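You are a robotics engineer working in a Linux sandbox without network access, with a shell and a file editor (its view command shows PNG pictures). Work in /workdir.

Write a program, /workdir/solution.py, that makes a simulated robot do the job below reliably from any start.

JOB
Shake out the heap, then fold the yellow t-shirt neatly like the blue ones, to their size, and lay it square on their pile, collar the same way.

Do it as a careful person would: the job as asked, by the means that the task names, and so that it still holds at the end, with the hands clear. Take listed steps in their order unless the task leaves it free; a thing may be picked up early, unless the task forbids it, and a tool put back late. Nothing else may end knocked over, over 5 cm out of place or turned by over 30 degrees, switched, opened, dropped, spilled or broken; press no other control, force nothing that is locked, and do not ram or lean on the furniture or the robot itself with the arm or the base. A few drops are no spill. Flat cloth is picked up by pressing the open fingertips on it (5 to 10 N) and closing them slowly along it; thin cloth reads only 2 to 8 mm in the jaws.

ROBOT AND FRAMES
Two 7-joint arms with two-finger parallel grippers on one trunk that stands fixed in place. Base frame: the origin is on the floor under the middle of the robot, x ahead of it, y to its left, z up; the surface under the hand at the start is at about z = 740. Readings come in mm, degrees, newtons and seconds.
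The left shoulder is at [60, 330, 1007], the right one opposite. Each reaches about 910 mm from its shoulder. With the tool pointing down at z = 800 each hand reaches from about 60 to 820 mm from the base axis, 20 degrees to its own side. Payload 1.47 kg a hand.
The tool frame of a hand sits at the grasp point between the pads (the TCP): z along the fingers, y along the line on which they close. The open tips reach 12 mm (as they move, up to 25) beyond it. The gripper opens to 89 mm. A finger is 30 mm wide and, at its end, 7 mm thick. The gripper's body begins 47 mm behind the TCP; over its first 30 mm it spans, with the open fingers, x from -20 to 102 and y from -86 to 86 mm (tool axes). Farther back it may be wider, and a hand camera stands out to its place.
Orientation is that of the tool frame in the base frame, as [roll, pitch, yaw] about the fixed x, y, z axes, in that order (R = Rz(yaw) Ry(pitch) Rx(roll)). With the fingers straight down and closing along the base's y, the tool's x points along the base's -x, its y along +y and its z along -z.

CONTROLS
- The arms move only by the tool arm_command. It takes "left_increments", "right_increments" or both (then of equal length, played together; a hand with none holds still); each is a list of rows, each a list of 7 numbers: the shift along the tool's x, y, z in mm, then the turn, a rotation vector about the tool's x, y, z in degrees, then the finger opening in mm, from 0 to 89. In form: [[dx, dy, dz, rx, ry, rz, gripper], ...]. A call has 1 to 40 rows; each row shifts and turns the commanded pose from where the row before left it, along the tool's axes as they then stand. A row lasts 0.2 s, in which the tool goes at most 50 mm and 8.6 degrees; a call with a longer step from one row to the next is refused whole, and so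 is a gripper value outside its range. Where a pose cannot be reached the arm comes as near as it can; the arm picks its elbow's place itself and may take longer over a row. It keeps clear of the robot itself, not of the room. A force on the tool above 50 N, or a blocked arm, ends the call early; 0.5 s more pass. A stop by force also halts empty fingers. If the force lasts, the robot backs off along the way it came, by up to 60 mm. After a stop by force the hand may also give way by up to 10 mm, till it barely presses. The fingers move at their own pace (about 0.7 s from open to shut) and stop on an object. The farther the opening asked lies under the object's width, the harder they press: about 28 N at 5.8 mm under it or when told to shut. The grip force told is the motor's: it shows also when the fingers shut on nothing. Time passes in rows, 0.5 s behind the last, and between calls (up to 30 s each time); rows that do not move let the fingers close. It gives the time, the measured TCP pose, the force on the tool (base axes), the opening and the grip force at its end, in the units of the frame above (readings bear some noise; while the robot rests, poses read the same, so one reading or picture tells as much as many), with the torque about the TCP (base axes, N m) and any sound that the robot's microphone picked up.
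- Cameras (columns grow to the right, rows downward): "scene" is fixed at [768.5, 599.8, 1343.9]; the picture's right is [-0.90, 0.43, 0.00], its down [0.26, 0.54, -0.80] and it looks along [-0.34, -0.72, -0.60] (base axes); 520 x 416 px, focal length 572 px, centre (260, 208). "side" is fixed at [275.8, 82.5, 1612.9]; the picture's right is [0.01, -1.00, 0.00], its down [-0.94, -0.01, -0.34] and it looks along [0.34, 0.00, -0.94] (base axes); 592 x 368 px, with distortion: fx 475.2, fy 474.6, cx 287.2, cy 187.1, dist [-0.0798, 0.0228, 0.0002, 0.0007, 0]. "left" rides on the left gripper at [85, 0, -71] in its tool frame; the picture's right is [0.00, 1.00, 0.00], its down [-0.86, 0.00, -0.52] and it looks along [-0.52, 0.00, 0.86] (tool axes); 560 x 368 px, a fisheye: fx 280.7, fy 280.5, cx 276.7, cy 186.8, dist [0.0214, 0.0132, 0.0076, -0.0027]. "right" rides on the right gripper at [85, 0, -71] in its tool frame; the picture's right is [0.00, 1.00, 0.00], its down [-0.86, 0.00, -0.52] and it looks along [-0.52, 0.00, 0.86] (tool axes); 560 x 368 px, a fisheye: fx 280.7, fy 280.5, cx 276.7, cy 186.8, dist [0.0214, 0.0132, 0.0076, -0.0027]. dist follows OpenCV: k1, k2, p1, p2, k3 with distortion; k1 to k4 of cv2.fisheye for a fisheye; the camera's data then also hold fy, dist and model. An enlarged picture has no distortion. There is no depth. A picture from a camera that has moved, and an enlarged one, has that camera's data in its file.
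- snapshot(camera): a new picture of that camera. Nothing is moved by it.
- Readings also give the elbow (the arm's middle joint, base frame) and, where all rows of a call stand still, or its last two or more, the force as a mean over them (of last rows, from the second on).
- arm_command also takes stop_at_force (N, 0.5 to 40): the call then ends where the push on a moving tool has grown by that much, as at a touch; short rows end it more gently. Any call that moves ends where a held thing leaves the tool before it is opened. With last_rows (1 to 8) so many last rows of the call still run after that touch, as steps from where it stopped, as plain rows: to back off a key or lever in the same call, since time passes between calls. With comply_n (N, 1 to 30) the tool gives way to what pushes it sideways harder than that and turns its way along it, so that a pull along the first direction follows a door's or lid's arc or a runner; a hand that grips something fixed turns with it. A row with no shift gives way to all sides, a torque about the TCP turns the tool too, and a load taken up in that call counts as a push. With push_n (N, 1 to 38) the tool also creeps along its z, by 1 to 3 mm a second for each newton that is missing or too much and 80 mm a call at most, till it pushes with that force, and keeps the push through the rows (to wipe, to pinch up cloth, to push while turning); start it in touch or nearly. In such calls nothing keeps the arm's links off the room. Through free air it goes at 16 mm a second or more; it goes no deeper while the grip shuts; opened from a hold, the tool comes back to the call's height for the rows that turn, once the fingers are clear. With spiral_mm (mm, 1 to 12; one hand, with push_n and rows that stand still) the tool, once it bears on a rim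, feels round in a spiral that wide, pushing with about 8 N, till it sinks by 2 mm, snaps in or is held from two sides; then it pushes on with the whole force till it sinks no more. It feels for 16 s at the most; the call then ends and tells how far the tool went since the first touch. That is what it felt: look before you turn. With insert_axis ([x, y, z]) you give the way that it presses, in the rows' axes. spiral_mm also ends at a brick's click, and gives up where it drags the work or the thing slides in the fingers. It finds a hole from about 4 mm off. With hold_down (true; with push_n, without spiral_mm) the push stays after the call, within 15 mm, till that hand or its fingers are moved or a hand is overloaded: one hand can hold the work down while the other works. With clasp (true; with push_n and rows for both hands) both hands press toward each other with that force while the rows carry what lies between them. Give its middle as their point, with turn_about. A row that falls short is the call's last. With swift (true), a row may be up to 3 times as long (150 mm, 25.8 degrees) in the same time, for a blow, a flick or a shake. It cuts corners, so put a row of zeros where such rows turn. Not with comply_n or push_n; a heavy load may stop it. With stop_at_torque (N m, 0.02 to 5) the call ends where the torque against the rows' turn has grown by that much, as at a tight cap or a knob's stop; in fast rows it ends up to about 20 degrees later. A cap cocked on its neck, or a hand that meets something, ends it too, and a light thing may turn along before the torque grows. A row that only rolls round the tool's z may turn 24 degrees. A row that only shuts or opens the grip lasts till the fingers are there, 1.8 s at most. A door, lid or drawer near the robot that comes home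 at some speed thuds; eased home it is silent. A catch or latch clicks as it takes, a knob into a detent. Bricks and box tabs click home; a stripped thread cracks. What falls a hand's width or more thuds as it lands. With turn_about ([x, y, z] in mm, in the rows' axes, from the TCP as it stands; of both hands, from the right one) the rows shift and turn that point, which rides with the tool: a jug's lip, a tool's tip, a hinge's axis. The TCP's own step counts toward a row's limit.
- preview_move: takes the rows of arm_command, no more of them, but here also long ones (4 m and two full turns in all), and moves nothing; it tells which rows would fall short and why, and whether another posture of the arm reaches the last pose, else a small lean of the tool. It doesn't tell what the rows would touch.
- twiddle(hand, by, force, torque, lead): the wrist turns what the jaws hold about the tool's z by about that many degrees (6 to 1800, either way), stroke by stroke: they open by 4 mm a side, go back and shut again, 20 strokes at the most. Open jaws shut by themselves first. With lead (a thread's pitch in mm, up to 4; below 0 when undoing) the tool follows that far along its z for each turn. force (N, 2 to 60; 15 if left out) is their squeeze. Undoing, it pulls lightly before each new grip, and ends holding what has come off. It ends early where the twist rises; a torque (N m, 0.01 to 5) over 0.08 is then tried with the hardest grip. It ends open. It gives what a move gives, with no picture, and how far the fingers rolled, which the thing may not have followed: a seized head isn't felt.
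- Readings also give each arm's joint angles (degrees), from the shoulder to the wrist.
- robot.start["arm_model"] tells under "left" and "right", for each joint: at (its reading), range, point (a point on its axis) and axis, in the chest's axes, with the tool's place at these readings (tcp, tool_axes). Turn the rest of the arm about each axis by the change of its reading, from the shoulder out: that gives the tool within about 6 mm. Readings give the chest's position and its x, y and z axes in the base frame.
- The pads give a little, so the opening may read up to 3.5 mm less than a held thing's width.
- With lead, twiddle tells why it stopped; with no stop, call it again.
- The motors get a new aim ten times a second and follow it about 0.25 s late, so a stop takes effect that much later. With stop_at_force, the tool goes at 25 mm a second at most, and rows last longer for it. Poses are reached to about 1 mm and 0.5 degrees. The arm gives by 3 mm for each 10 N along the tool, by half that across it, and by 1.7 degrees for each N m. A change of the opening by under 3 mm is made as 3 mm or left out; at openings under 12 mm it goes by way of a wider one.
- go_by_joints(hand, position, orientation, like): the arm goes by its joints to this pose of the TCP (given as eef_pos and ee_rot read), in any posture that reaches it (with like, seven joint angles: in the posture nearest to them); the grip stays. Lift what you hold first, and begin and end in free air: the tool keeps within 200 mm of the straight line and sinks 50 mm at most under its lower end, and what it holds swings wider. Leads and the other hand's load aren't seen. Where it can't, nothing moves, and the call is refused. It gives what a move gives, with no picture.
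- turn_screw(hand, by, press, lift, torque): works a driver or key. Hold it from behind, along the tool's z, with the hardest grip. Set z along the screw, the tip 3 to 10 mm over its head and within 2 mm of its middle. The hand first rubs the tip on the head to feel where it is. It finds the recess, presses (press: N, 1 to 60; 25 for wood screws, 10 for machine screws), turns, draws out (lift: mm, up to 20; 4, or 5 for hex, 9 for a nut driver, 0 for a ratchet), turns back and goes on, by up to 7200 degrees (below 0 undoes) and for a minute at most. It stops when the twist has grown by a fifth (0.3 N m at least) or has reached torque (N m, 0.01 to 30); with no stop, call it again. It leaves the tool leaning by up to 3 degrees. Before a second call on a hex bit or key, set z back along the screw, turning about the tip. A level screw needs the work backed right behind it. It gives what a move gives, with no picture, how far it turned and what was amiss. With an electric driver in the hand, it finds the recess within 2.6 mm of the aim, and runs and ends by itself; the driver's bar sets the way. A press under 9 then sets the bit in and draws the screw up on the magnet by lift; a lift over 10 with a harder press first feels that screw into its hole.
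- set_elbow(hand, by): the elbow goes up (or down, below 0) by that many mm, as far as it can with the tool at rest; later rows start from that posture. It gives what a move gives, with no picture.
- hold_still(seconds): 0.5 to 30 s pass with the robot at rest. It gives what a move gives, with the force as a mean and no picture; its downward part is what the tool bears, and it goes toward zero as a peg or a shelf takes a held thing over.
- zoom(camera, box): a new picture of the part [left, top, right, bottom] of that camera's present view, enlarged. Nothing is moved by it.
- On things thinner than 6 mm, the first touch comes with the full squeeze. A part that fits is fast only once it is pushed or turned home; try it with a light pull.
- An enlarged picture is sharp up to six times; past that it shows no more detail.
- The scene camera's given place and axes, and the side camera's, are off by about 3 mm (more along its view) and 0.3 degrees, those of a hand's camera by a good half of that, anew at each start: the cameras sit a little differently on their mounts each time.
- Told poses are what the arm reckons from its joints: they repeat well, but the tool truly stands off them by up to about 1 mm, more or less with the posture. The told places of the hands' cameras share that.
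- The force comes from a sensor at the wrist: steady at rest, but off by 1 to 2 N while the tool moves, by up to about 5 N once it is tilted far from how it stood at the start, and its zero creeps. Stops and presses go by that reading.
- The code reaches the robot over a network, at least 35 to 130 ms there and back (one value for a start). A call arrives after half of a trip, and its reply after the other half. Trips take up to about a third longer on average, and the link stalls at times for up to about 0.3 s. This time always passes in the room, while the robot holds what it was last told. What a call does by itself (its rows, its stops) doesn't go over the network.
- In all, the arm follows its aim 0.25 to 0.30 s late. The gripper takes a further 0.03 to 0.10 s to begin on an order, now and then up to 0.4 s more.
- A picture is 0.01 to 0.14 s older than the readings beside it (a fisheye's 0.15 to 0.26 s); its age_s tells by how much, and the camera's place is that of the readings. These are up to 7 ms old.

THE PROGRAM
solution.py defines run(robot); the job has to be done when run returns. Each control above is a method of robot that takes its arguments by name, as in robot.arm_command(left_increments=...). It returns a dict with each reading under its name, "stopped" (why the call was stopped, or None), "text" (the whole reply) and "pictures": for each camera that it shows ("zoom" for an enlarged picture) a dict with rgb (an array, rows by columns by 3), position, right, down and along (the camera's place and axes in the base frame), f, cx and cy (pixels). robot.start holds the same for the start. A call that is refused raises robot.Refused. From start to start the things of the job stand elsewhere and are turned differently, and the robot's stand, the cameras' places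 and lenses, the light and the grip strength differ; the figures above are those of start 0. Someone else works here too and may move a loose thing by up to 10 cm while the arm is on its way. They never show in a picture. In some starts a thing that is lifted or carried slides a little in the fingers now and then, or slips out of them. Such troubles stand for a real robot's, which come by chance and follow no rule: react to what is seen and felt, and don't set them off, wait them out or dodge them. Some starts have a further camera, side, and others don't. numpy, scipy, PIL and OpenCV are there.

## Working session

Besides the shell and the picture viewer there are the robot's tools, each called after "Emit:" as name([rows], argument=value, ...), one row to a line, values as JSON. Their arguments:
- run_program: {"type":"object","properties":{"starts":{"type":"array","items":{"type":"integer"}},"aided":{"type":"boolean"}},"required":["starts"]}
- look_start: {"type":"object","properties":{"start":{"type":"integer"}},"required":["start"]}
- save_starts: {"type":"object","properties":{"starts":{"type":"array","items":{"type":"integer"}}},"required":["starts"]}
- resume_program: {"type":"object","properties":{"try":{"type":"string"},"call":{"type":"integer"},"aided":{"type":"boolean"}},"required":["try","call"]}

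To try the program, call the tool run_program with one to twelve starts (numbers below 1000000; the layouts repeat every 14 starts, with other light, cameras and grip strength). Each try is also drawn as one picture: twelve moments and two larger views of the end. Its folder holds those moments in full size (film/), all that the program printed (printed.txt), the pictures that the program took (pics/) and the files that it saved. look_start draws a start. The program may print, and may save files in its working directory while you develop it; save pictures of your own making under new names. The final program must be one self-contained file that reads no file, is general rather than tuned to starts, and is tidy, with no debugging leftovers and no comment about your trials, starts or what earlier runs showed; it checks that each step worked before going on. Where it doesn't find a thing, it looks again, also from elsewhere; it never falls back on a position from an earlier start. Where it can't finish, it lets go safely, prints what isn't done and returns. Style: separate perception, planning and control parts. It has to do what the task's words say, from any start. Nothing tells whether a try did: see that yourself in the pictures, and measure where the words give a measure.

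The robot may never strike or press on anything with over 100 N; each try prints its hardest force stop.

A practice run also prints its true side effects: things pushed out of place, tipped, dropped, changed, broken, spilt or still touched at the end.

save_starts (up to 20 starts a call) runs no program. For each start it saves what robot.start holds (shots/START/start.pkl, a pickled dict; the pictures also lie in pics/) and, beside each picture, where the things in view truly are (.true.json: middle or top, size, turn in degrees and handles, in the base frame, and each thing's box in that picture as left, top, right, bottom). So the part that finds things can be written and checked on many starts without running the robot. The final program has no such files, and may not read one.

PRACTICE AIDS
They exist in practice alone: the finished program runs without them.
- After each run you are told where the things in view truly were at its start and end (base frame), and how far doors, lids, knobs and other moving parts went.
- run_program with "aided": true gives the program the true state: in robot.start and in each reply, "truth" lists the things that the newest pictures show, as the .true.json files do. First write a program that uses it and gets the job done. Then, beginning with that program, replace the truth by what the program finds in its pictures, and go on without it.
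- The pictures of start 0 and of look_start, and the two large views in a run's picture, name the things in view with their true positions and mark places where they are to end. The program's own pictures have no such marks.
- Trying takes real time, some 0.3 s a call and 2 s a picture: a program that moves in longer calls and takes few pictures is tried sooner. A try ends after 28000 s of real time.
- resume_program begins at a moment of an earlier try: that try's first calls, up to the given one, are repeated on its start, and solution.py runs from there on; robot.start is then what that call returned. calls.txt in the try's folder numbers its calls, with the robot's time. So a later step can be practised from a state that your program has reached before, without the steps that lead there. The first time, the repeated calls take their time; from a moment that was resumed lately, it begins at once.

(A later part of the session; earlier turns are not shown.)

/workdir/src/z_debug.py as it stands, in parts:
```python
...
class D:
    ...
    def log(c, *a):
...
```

View /workdir/tmp/m1.jpg

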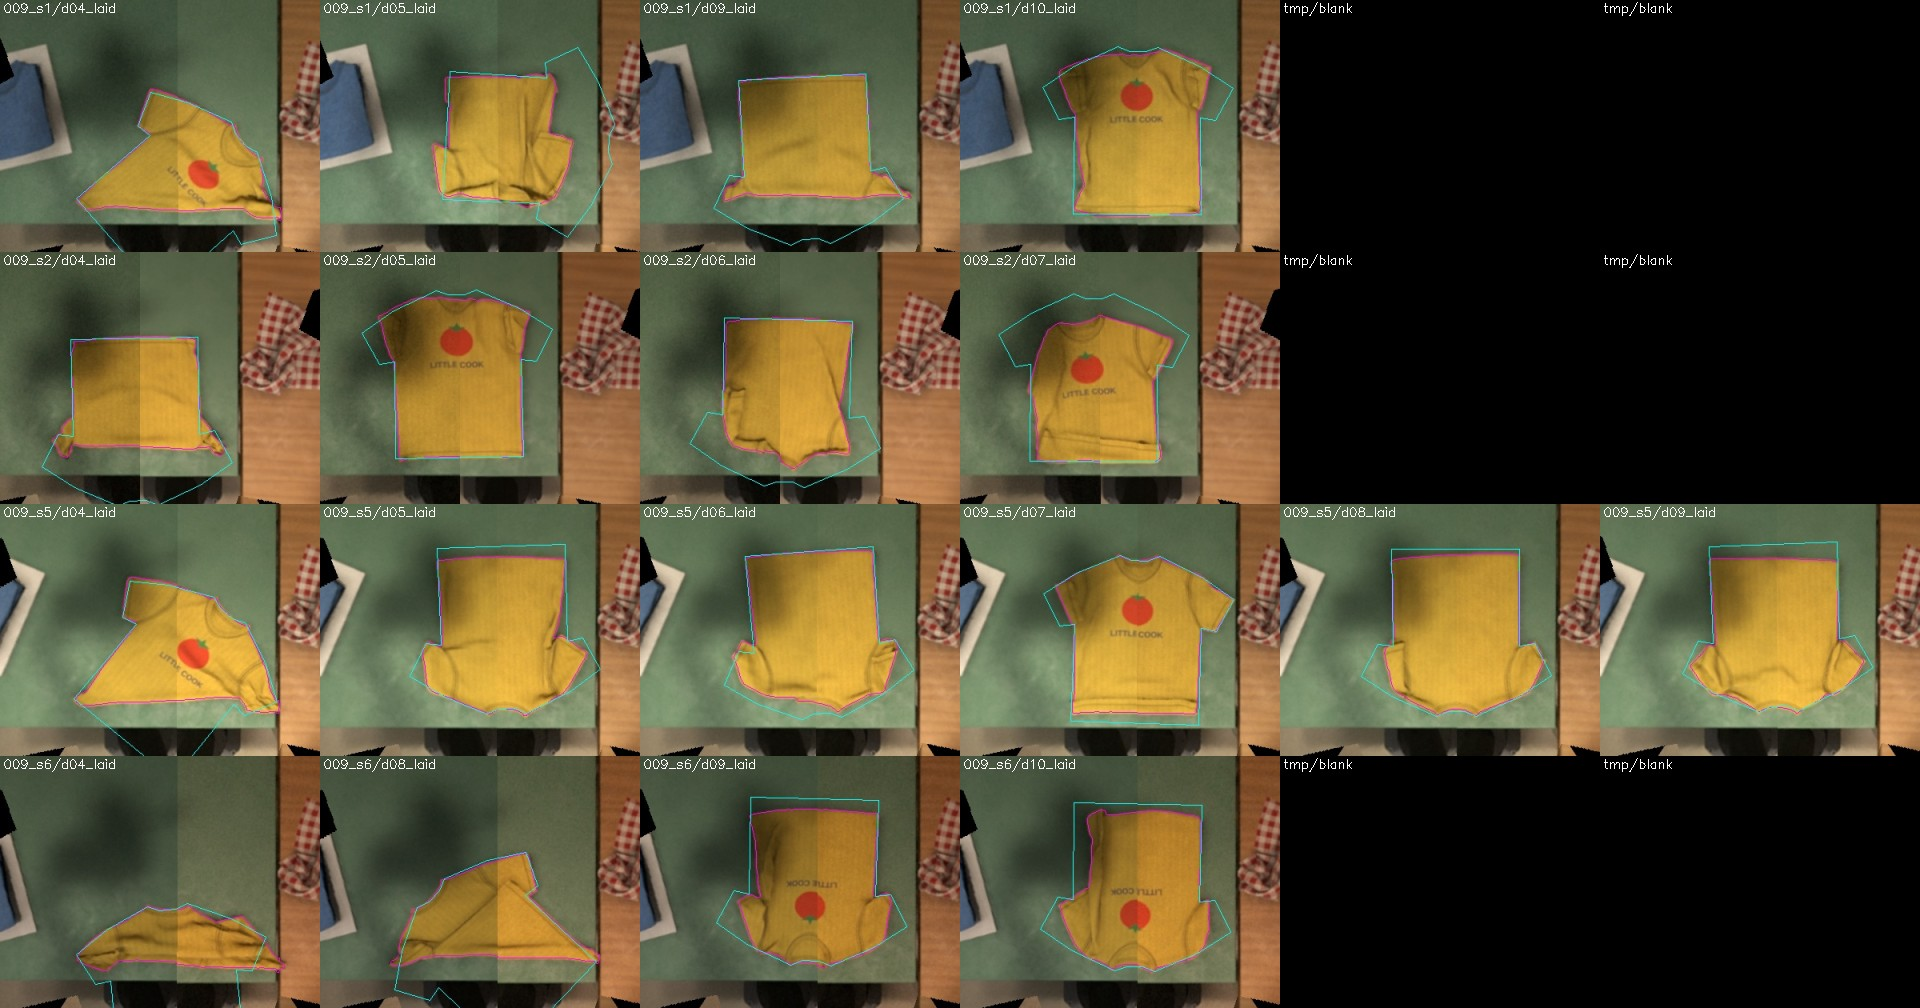

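View /workdir/tmp/m2.jpg

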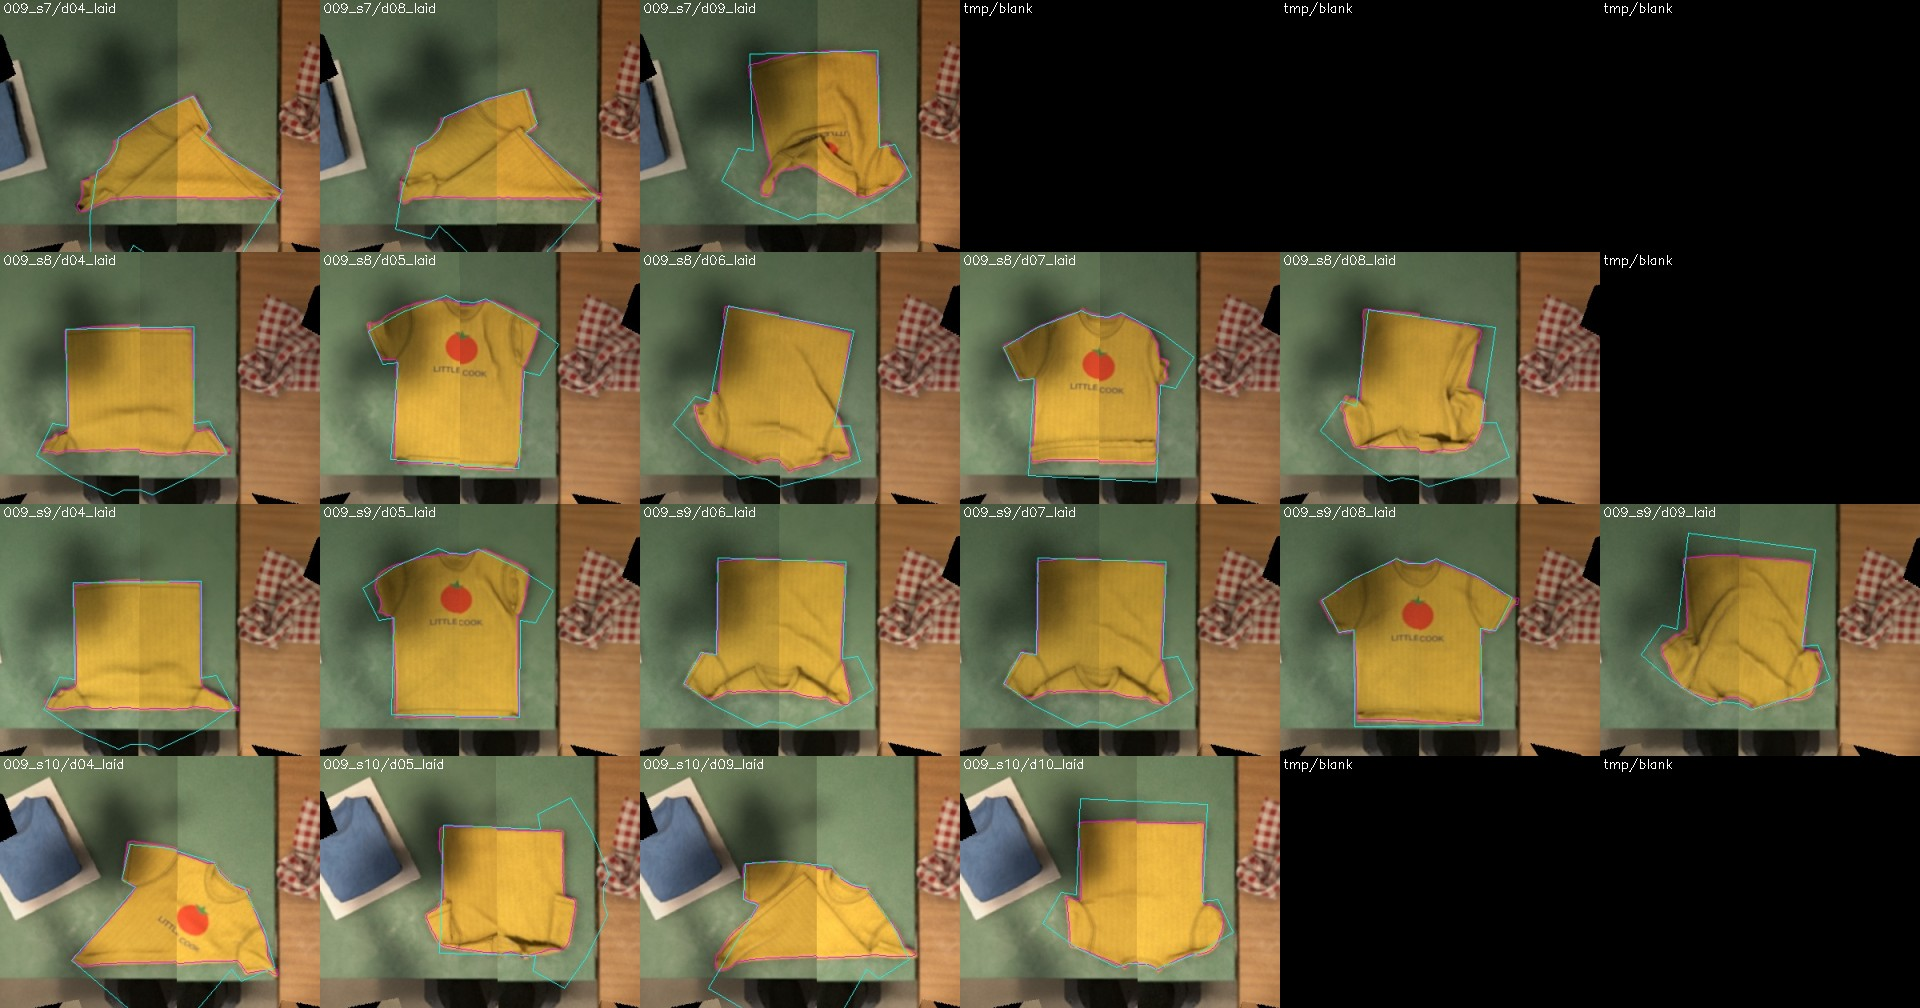

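```bash
cd /workdir && cat dev/mont.py | head -20; python dev/mont.py tmp/m1.jpg 4 480 384 $(ls runs/009_start3/pics/*scene.png | sed -n 2,5p) $(ls runs/009_start3/pics/*zoom.png | sed -n 3,6p) $(ls runs/009_start0/pics/*scene.png | sed -n 2,5p) $(ls runs/009_start0/pics/*zoom.png | sed -n 3,6p); sed -n '/PLAN spread hem 76 right/,/STATE/p' runs/009_start3/log.txt | cut -c1-260
```

```text
import sys,cv2,numpy as np,os
def mont(files,out,cols=3,W=560,H=420):
    ims=[]
    for f in files:
        im=cv2.imread(f) if isinstance(f,str) else f
        h,w=im.shape[:2]; sc=min(W/w,H/h)
        im=cv2.resize(im,None,fx=sc,fy=sc,interpolation=cv2.INTER_AREA if sc<1 else cv2.INTER_CUBIC)
        o=np.zeros((H,W,3),np.uint8); o[:im.shape[0],:im.shape[1]]=im[:H,:W]
        if isinstance(f,str): cv2.putText(o,'/'.join(f.split('/')[-3::2])[-36:],(5,15),0,0.45,(255,255,255),1)
        ims.append(o)
    while len(ims)%cols: ims.append(np.zeros((H,W,3),np.uint8))
    cv2.imwrite(out,np.vstack([np.hstack(ims[i:i+cols]) for i in range(0,len(ims),cols)]),[cv2.IMWRITE_JPEG_QUALITY,90])
if __name__=='__main__':
    a=sys.argv
    mont(a[5:],a[1],int(a[2]),int(a[3]),int(a[4]))
  78.3   905s PLAN spread hem 76 right at [656,-59] closing -179 sweep 1 open 40 yaw 91 lean [-6,10] cost 6.38 end lean [36,0]
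  80.8   908s   mv 4 s L [671,184,833] y -104 l [-1,21] g 40 F [0.8,0.1,3] ERR 5.15 R [688,-71,837] y 91 l [-6,10] g 40 F [0.7,0.6,3.1] ERR 8.33  | [[670,247,755],[685,-71,748],[391,-154,741],[416,291,745]] [480,85,742] 0.71 770
  82.2   913s   mv 3  L [670,204,769] y -104 l [-1,21] g 40 F [-0.2,-0.9,5.2] R [678,-65,768] y 91 l [-6,10] g 40 F [1.2,-1.6,6.2]  | [[670,248,754],[685,-73,744],[391,-154,741],[416,291,745]] [480,85,742] 0.71 770
  84.4   938s   mv 8 p L [652,209,769] y -104 l [-1,21] g 3.2 F [1.5,-0.7,6] R [659,-63,768] y 91 l [-6,9] g 2.8 F [2.2,0.4,6.1]  | [[668,245,752],[657,-69,744],[391,-154,741],[416,291,745]] [480,85,742] 0.66 770
  88.0   971s   mv 11  L [516,205,1199] y -105 l [0,0] g 3.2 F [0.1,-0.2,-0.3] R [515,-69,1198] y 90 l [2,1] g 2.8 F [0.7,0,-0.5]  | [[534,224,1173],[516,-79,1175],[549,-107,833],[543,225,839]] [530,97,775] 0.13 1193
  89.9   992s   mv 7 s L [513,205,1203] y -105 l [0,0] g 3.2 F [-1.3,0.2,1] R [512,-69,1205] y 89 l [3,2] g 2.8 F [-0.9,0,2.6] ERR 7.97  | [[533,225,1174],[514,-79,1183],[551,-66,837],[563,230,868]] [575,86,809] 0.17 1197
  97.7  1057s   mv 25  L [310,207,843] y -105 l [36,0] g 24 F [-0.2,0,0.6] R [309,-71,840] y 90 l [35,0] g 24 F [0.2,0,0.3] ERR 5.99  | [[354,234,763],[352,-74,754],[701,-59,763],[706,189,754]] [739,85,742] 0.85 770
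 102.1  1063s   mv 0 j L [545,260,1197] y -70 l [6,-16] g 24 F [0,-0.1,0.1]  | [[354,234,763],[352,-74,754],[701,-59,763],[706,189,754]] [739,85,742] 0.85 770
 104.5  1066s   mv 0 j R [544,-120,1198] y 70 l [6,16] g 24 F [0.4,-0.3,0]  | [[354,234,763],[352,-74,754],[701,-59,763],[706,189,754]] [739,85,742] 0.85 770
 106.0  1068s   mv 2 s L [545,260,1197] y -70 l [6,-16] g 89 F [-0.1,0,-0.1] R [544,-120,1197] y 70 l [6,16] g 89 F [0.2,0.3,0.1]  | [[354,234,763],[352,-74,754],[701,-59,763],[706,189,754]] [739,85,742] 0.85 770
 106.0  1073s STATE merit 0.56 all 0.67 shoulders 1 hem 1 cuffs [0,0] front True up 1.67 [342,74] area 124188
```

View /workdir/tmp/m1.jpg

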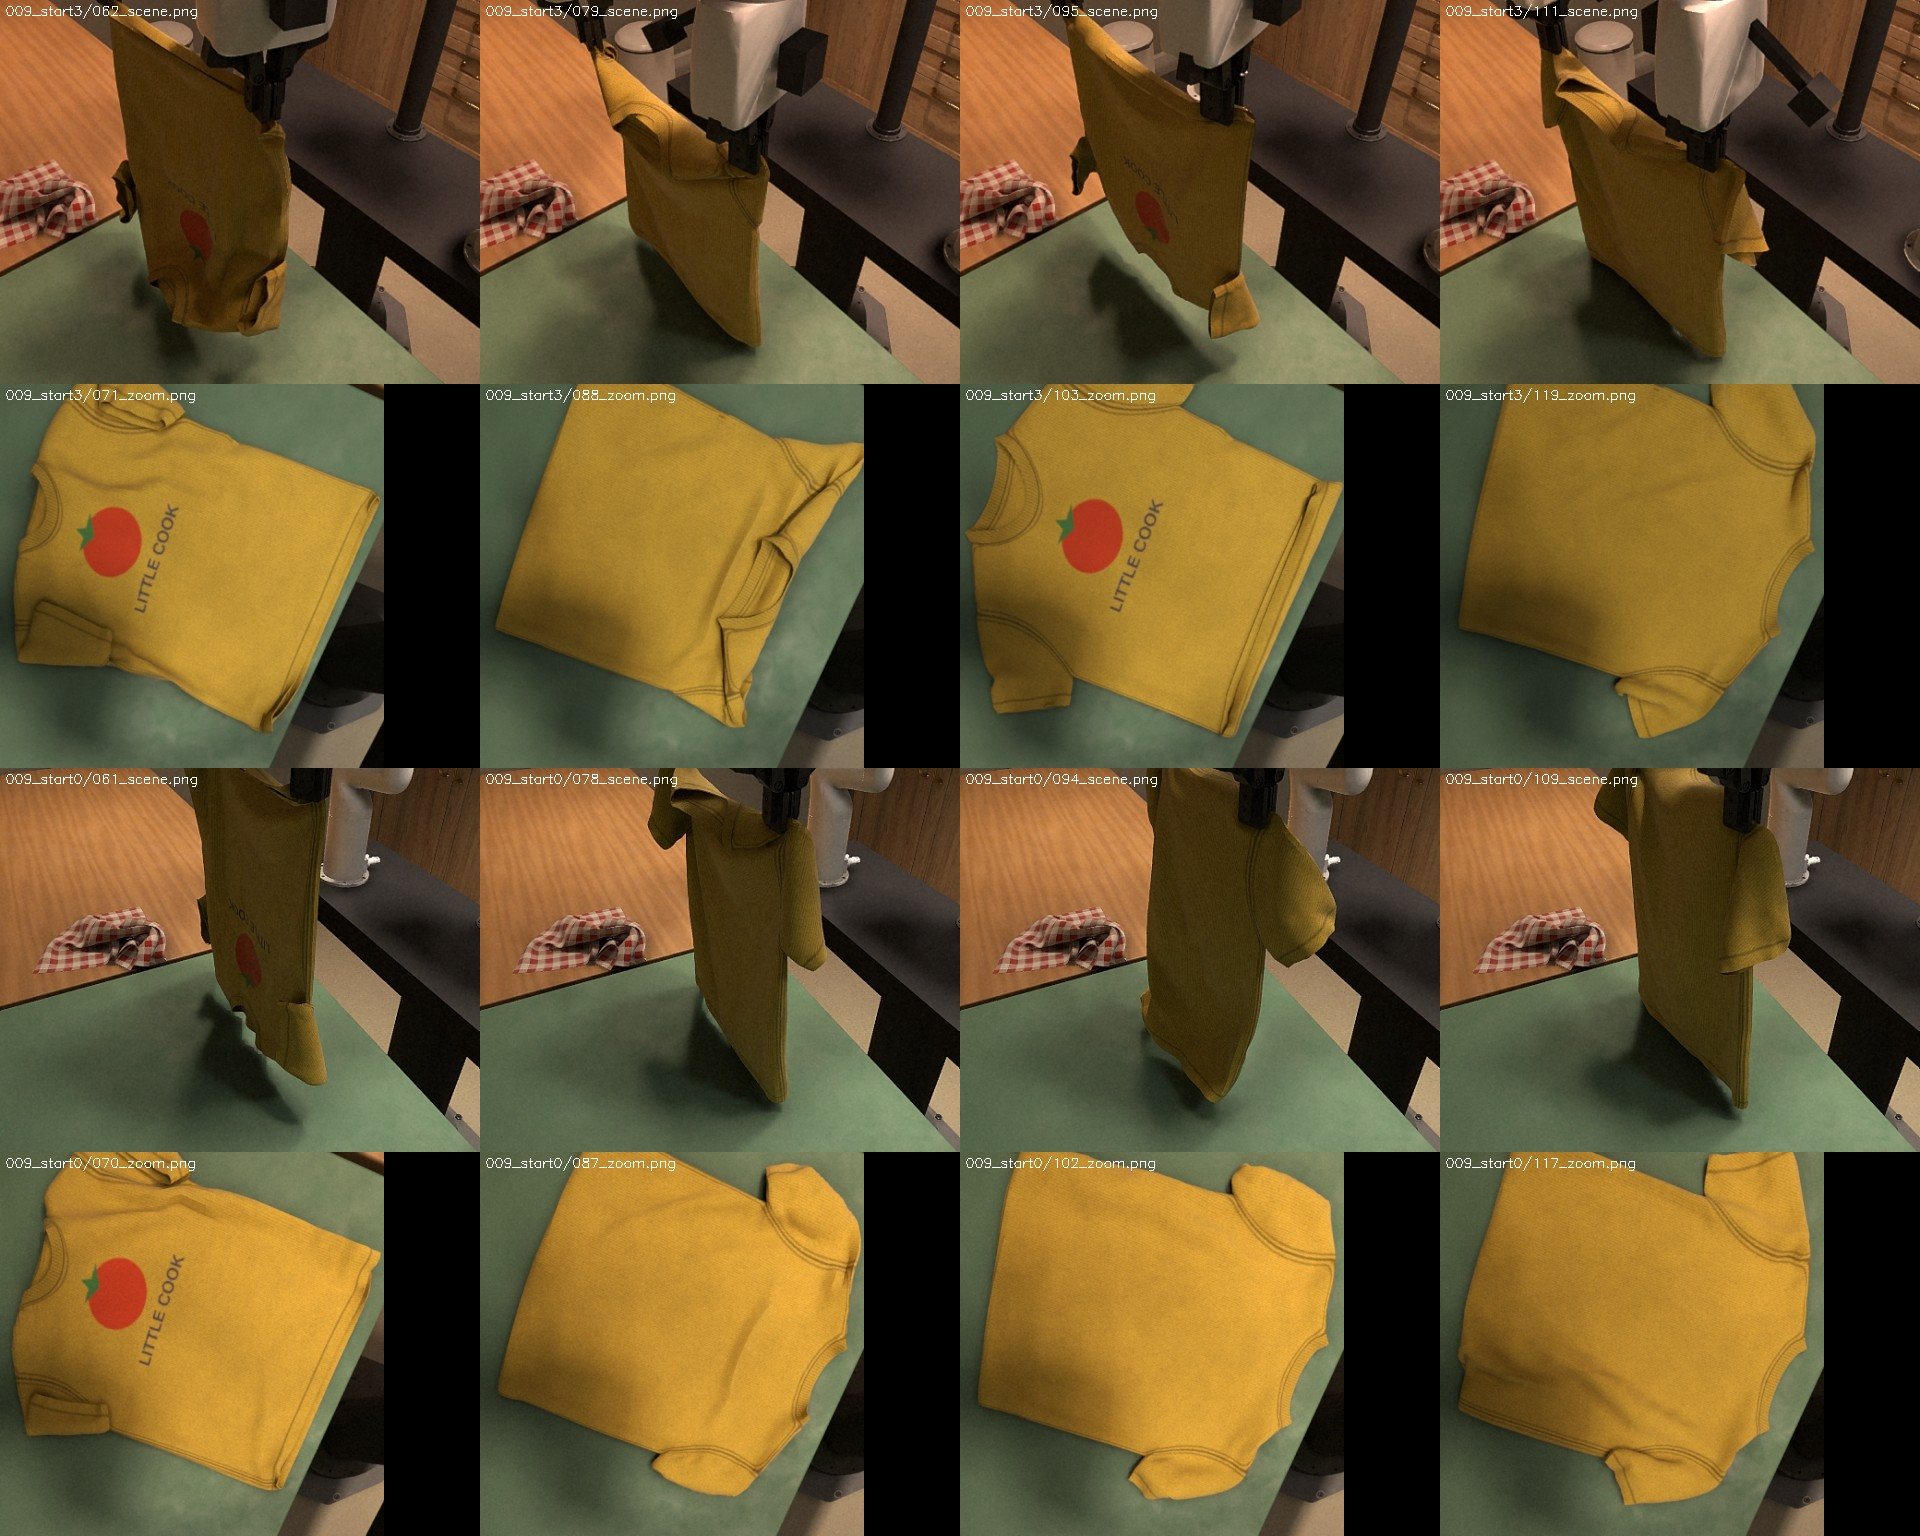

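```bash
cd /workdir && python - <<'E'
import re,glob,json
for n in range(12):
    L=open(f'runs/009_start{n}/log.txt').read().split('\n')
    for i,l in enumerate(L):
        if 'PLAN spread' in l and 'left at' in l:
            kind=l.split()[4]
            seg=[x for x in L[i+2:i+14] if ' mv ' in x]
            p=[x for x in seg if re.search(r' mv \d+ p',x)]
            if not p: continue
            k=seg.index(p[0])
            gaps=re.findall(r' g ([\d.]+)',seg[k+2])
            def c(x):
                t=x.split('|')[1]; cs=json.loads(t[:t.index(']]')+2]); nk=json.loads(re.search(r'\]\] (\[.*?\])',t).group(1)); return cs,nk,t.split()[-2]
            z=re.search(r'L \[(.*?)\]',seg[k+1]).group(1).split(',')[2]
            cs,nk,_=c(seg[k+1]); ce,ne,op=c(seg[k+3])
            print(n,kind[:4],gaps,'hand',z,'hang z',[q[2] for q in cs],nk[2],'| end x',[q[0] for q in ce],ne[0],'z',[q[2] for q in ce],op)
E
grep -h layout runs/009_start{0,1,2,3,4,5}/log.txt
```

```text
0 hem ['2.4', '2.9'] hand 1199 hang z [1174, 1170, 835, 838] 771 | end x [364, 370, 720, 718] 750 z [753, 749, 757, 755] 0.87
0 shou ['3.3', '3.3'] hand 1164 hang z [769, 772, 1072, 1070] 1110 | end x [731, 680, 465, 465] 368 z [742, 742, 741, 741] 0.84
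0 shou ['3.3', '2.9'] hand 1166 hang z [764, 761, 1044, 1063] 1158 | end x [725, 749, 460, 474] 366 z [742, 741, 741, 741] 0.87
0 shou ['3.3', '2.4'] hand 1167 hang z [765, 769, 1085, 1046] 1144 | end x [726, 721, 468, 487] 372 z [741, 750, 742, 741] 0.85
0 shou ['3.5', '2.4'] hand 1167 hang z [781, 755, 1031, 1083] 1135 | end x [774, 718, 493, 482] 393 z [748, 742, 741, 741] 0.8
1 shou ['1.9', '4.5'] hand 1165 hang z [767, 773, 1021, 1081] 1122 | end x [631, 659, 528, 463] 425 z [742, 742, 748, 741] 0.61
1 hem ['2.9', '2.4'] hand 1199 hang z [1170, 1183, 835, 842] 775 | end x [364, 357, 711, 703] 747 z [746, 751, 761, 765] 0.86
1 shou ['4.8', '4'] hand 1165 hang z [790, 780, 1136, 1083] 1087 | end x [678, 703, 400, 468] 459 z [742, 742, 749, 770] 0.71
2 hem ['3.6', '2.1'] hand 1199 hang z [1197, 1185, 829, 837] 758 | end x [361, 373, 733, 719] 751 z [746, 747, 770, 760] 0.86
2 shou ['2.5', '6.1'] hand 1163 hang z [758, 789, 1149, 1034] 1111 | end x [651, 667, 385, 526] 378 z [742, 750, 744, 767] 0.69
2 hem ['4.8', '4.4'] hand 1198 hang z [1111, 1139, 864, 906] 841 | end x [443, 412, 674, 559] 711 z [750, 749, 754, 741] 0.72
3 hem ['3.2', '2.8'] hand 1199 hang z [1173, 1175, 833, 839] 775 | end x [354, 352, 701, 706] 739 z [763, 754, 763, 754] 0.85
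3 shou ['3.6', '4'] hand 1149 hang z [767, 780, 1125, 1116] 1072 | end x [735, 693, 399, 412] 469 z [742, 742, 749, 749] 0.72
3 hem ['6.8', '6'] hand 1199 hang z [1183, 1169, 865, 847] 798 | end x [364, 384, 642, 668] 744 z [751, 750, 745, 748] 0.92
3 shou ['3.2', '3.2'] hand 1150 hang z [760, 753, 1052, 1089] 1108 | end x [719, 732, 495, 468] 378 z [742, 742, 741, 741] 0.88
3 shou ['3.2', '2.8'] hand 1152 hang z [757, 768, 1053, 1090] 1139 | end x [699, 786, 479, 501] 385 z [741, 741, 744, 760] 0.9
3 shou ['3.2', '2.8'] hand 1151 hang z [767, 765, 1041, 1076] 1119 | end x [704, 776, 485, 485] 405 z [742, 742, 746, 757] 0.84
4 shou ['3.6', '2.7'] hand 1149 hang z [758, 782, 1090, 1045] 1108 | end x [701, 649, 442, 486] 345 z [742, 742, 748, 741] 0.82
4 shou ['2.3', '3.1'] hand 1150 hang z [759, 754, 1082, 1093] 1135 | end x [753, 698, 471, 479] 362 z [741, 742, 741, 756] 0.87
4 shou ['3.1', '4'] hand 1149 hang z [765, 761, 1062, 1092] 1088 | end x [696, 710, 482, 457] 373 z [741, 741, 741, 761] 0.81
4 shou ['3.1', '4.4'] hand 1150 hang z [771, 778, 1089, 1115] 1088 | end x [715, 740, 463, 441] 412 z [742, 742, 741, 765] 0.8
4 hem ['3.6', '3.6'] hand 1198 hang z [1154, 1171, 860, 862] 800 | end x [387, 376, 683, 592] 738 z [760, 758, 755, 746] 0.82
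4 shou ['3.6', '3.6'] hand 1148 hang z [751, 766, 1045, 1023] 1123 | end x [716, 712, 499, 513] 367 z [742, 742, 746, 750] 0.82
5 shou ['2.3', '3.5'] hand 1147 hang z [762, 761, 1035, 1081] 1105 | end x [714, 730, 509, 467] 372 z [742, 742, 750, 741] 0.84
5 shou ['4.1', '2.9'] hand 1149 hang z [763, 756, 1084, 1066] 1103 | end x [727, 746, 494, 480] 387 z [742, 742, 748, 741] 0.84
5 hem ['3.5', '3.5'] hand 1197 hang z [1163, 1155, 872, 864] 803 | end x [394, 396, 650, 690] 748 z [755, 751, 747, 757] 0.88
5 shou ['3.5', '3.5'] hand 1148 hang z [756, 755, 1066, 1022] 1108 | end x [715, 740, 480, 513] 371 z [742, 742, 747, 745] 0.87
5 shou ['3.2', '3.5'] hand 1150 hang z [763, 762, 1049, 1084] 1096 | end x [717, 711, 491, 477] 376 z [742, 742, 750, 755] 0.83
5 shou ['4.1', '3.2'] hand 1150 hang z [786, 771, 1093, 1055] 1085 | end x [774, 741, 465, 474] 422 z [754, 742, 755, 756] 0.87
6 shou ['3.5', '2.4'] hand 1166 hang z [755, 763, 1044, 1071] 1154 | end x [704, 712, 511, 478] 371 z [742, 742, 741, 741] 0.81
6 shou ['3.2', '2.4'] hand 1166 hang z [761, 768, 1024, 1076] 1141 | end x [702, 748, 508, 470] 366 z [741, 742, 741, 741] 0.78
6 shou ['3.5', '2.4'] hand 1167 hang z [766, 776, 1024, 1072] 1143 | end x [734, 770, 509, 481] 370 z [742, 764, 743, 741] 0.87
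7 shou ['2.9', '3.3'] hand 1166 hang z [764, 821, 1154, 1075] 1075 | end x [727, 724, 406, 461] 502 z [742, 752, 763, 742] 0.69
8 hem ['2.8', '4.4'] hand 1198 hang z [1186, 1168, 839, 833] 771 | end x [363, 352, 713, 712] 760 z [757, 756, 757, 747] 0.93
8 shou ['4.4', '4.4'] hand 1166 hang z [756, 801, 1160, 1058] 1109 | end x [719, 644, 370, 488] 365 z [742, 743, 741, 741] 0.8
8 hem ['3.6', '4'] hand 1197 hang z [1158, 1128, 870, 873] 816 | end x [401, 425, 624, 657] 730 z [749, 751, 749, 749] 0.81
8 shou ['2.8', '3.2'] hand 1165 hang z [771, 777, 1027, 1070] 1118 | end x [712, 660, 523, 476] 434 z [743, 742, 741, 741] 0.68
9 hem ['2.3', '2.7'] hand 1199 hang z [1187, 1179, 843, 840] 768 | end x [357, 361, 721, 666] 766 z [751, 754, 764, 741] 0.9
9 shou ['2.7', '4'] hand 1151 hang z [771, 783, 1121, 1101] 1068 | end x [724, 722, 397, 431] 480 z [741, 741, 748, 748] 0.78
9 hem ['6.3', '4.4'] hand 1198 hang z [1174, 1176, 850, 864] 798 | end x [369, 360, 661, 652] 743 z [757, 755, 742, 748] 0.93
9 shou ['2.1', '2.3'] hand 1152 hang z [754, 767, 1100, 1024] 1104 | end x [720, 714, 465, 518] 404 z [742, 744, 741, 747] 0.8
9 shou ['2.7', '3.1'] hand 1153 hang z [768, 760, 1077, 1101] 1114 | end x [745, 705, 491, 463] 392 z [742, 741, 741, 743] 0.84
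10 shou ['2.4', '3.5'] hand 1151 hang z [764, 770, 1040, 1048] 1131 | end x [641, 645, 518, 480] 439 z [742, 751, 741, 753] 0.68
10 shou ['2.1', '3.1'] hand 1151 hang z [767, 769, 1087, 1089] 1092 | end x [665, 684, 466, 459] 366 z [742, 747, 741, 741] 0.8
10 shou ['4.5', '2.8'] hand 1150 hang z [781, 772, 1085, 1071] 1107 | end x [770, 733, 469, 456] 405 z [742, 742, 741, 750] 0.89
11 hem ['2.7', '4.4'] hand 1199 hang z [1190, 1168, 830, 835] 771 | end x [362, 366, 729, 714] 739 z [742, 756, 756, 760] 0.88
11 shou ['3.1', '5.7'] hand 1150 hang z [754, 773, 1139, 1075] 1075 | end x [701, 691, 406, 470] 473 z [742, 743, 744, 741] 0.73
11 hem ['4', '6.3'] hand 1198 hang z [1132, 1148, 869, 878] 822 | end x [425, 412, 640, 671] 734 z [750, 746, 745, 757] 0.83
11 shou ['2.1', '2.7'] hand 1152 hang z [755, 760, 1084, 1064] 1116 | end x [714, 734, 463, 479] 375 z [742, 743, 741, 741] 0.84
11 shou ['2.3', '2.7'] hand 1151 hang z [772, 759, 1057, 1090] 1138 | end x [767, 731, 467, 465] 370 z [743, 742, 741, 743] 0.87
11 hem ['5.7', '4.4'] hand 1199 hang z [1177, 1175, 867, 855] 798 | end x [380, 390, 661, 716] 766 z [751, 757, 748, 760] 0.93
   0.0     0s layout 0 {beyond:14 scoop:6 u:115 half:hem carry:mid}
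   0.0     0s layout 1 {beyond:14 scoop:0 u:115 half:collar carry:mid}
   0.0     0s layout 2 {beyond:4 scoop:0 u:115 half:hem carry:corner}
   0.0     0s layout 3 {beyond:14 scoop:6 u:148 half:collar carry:corner}
   0.0     0s layout 4 {beyond:14 scoop:0 u:148 half:hem carry:mid}
   0.0     0s layout 5 {beyond:4 scoop:0 u:148 half:collar carry:mid}
```

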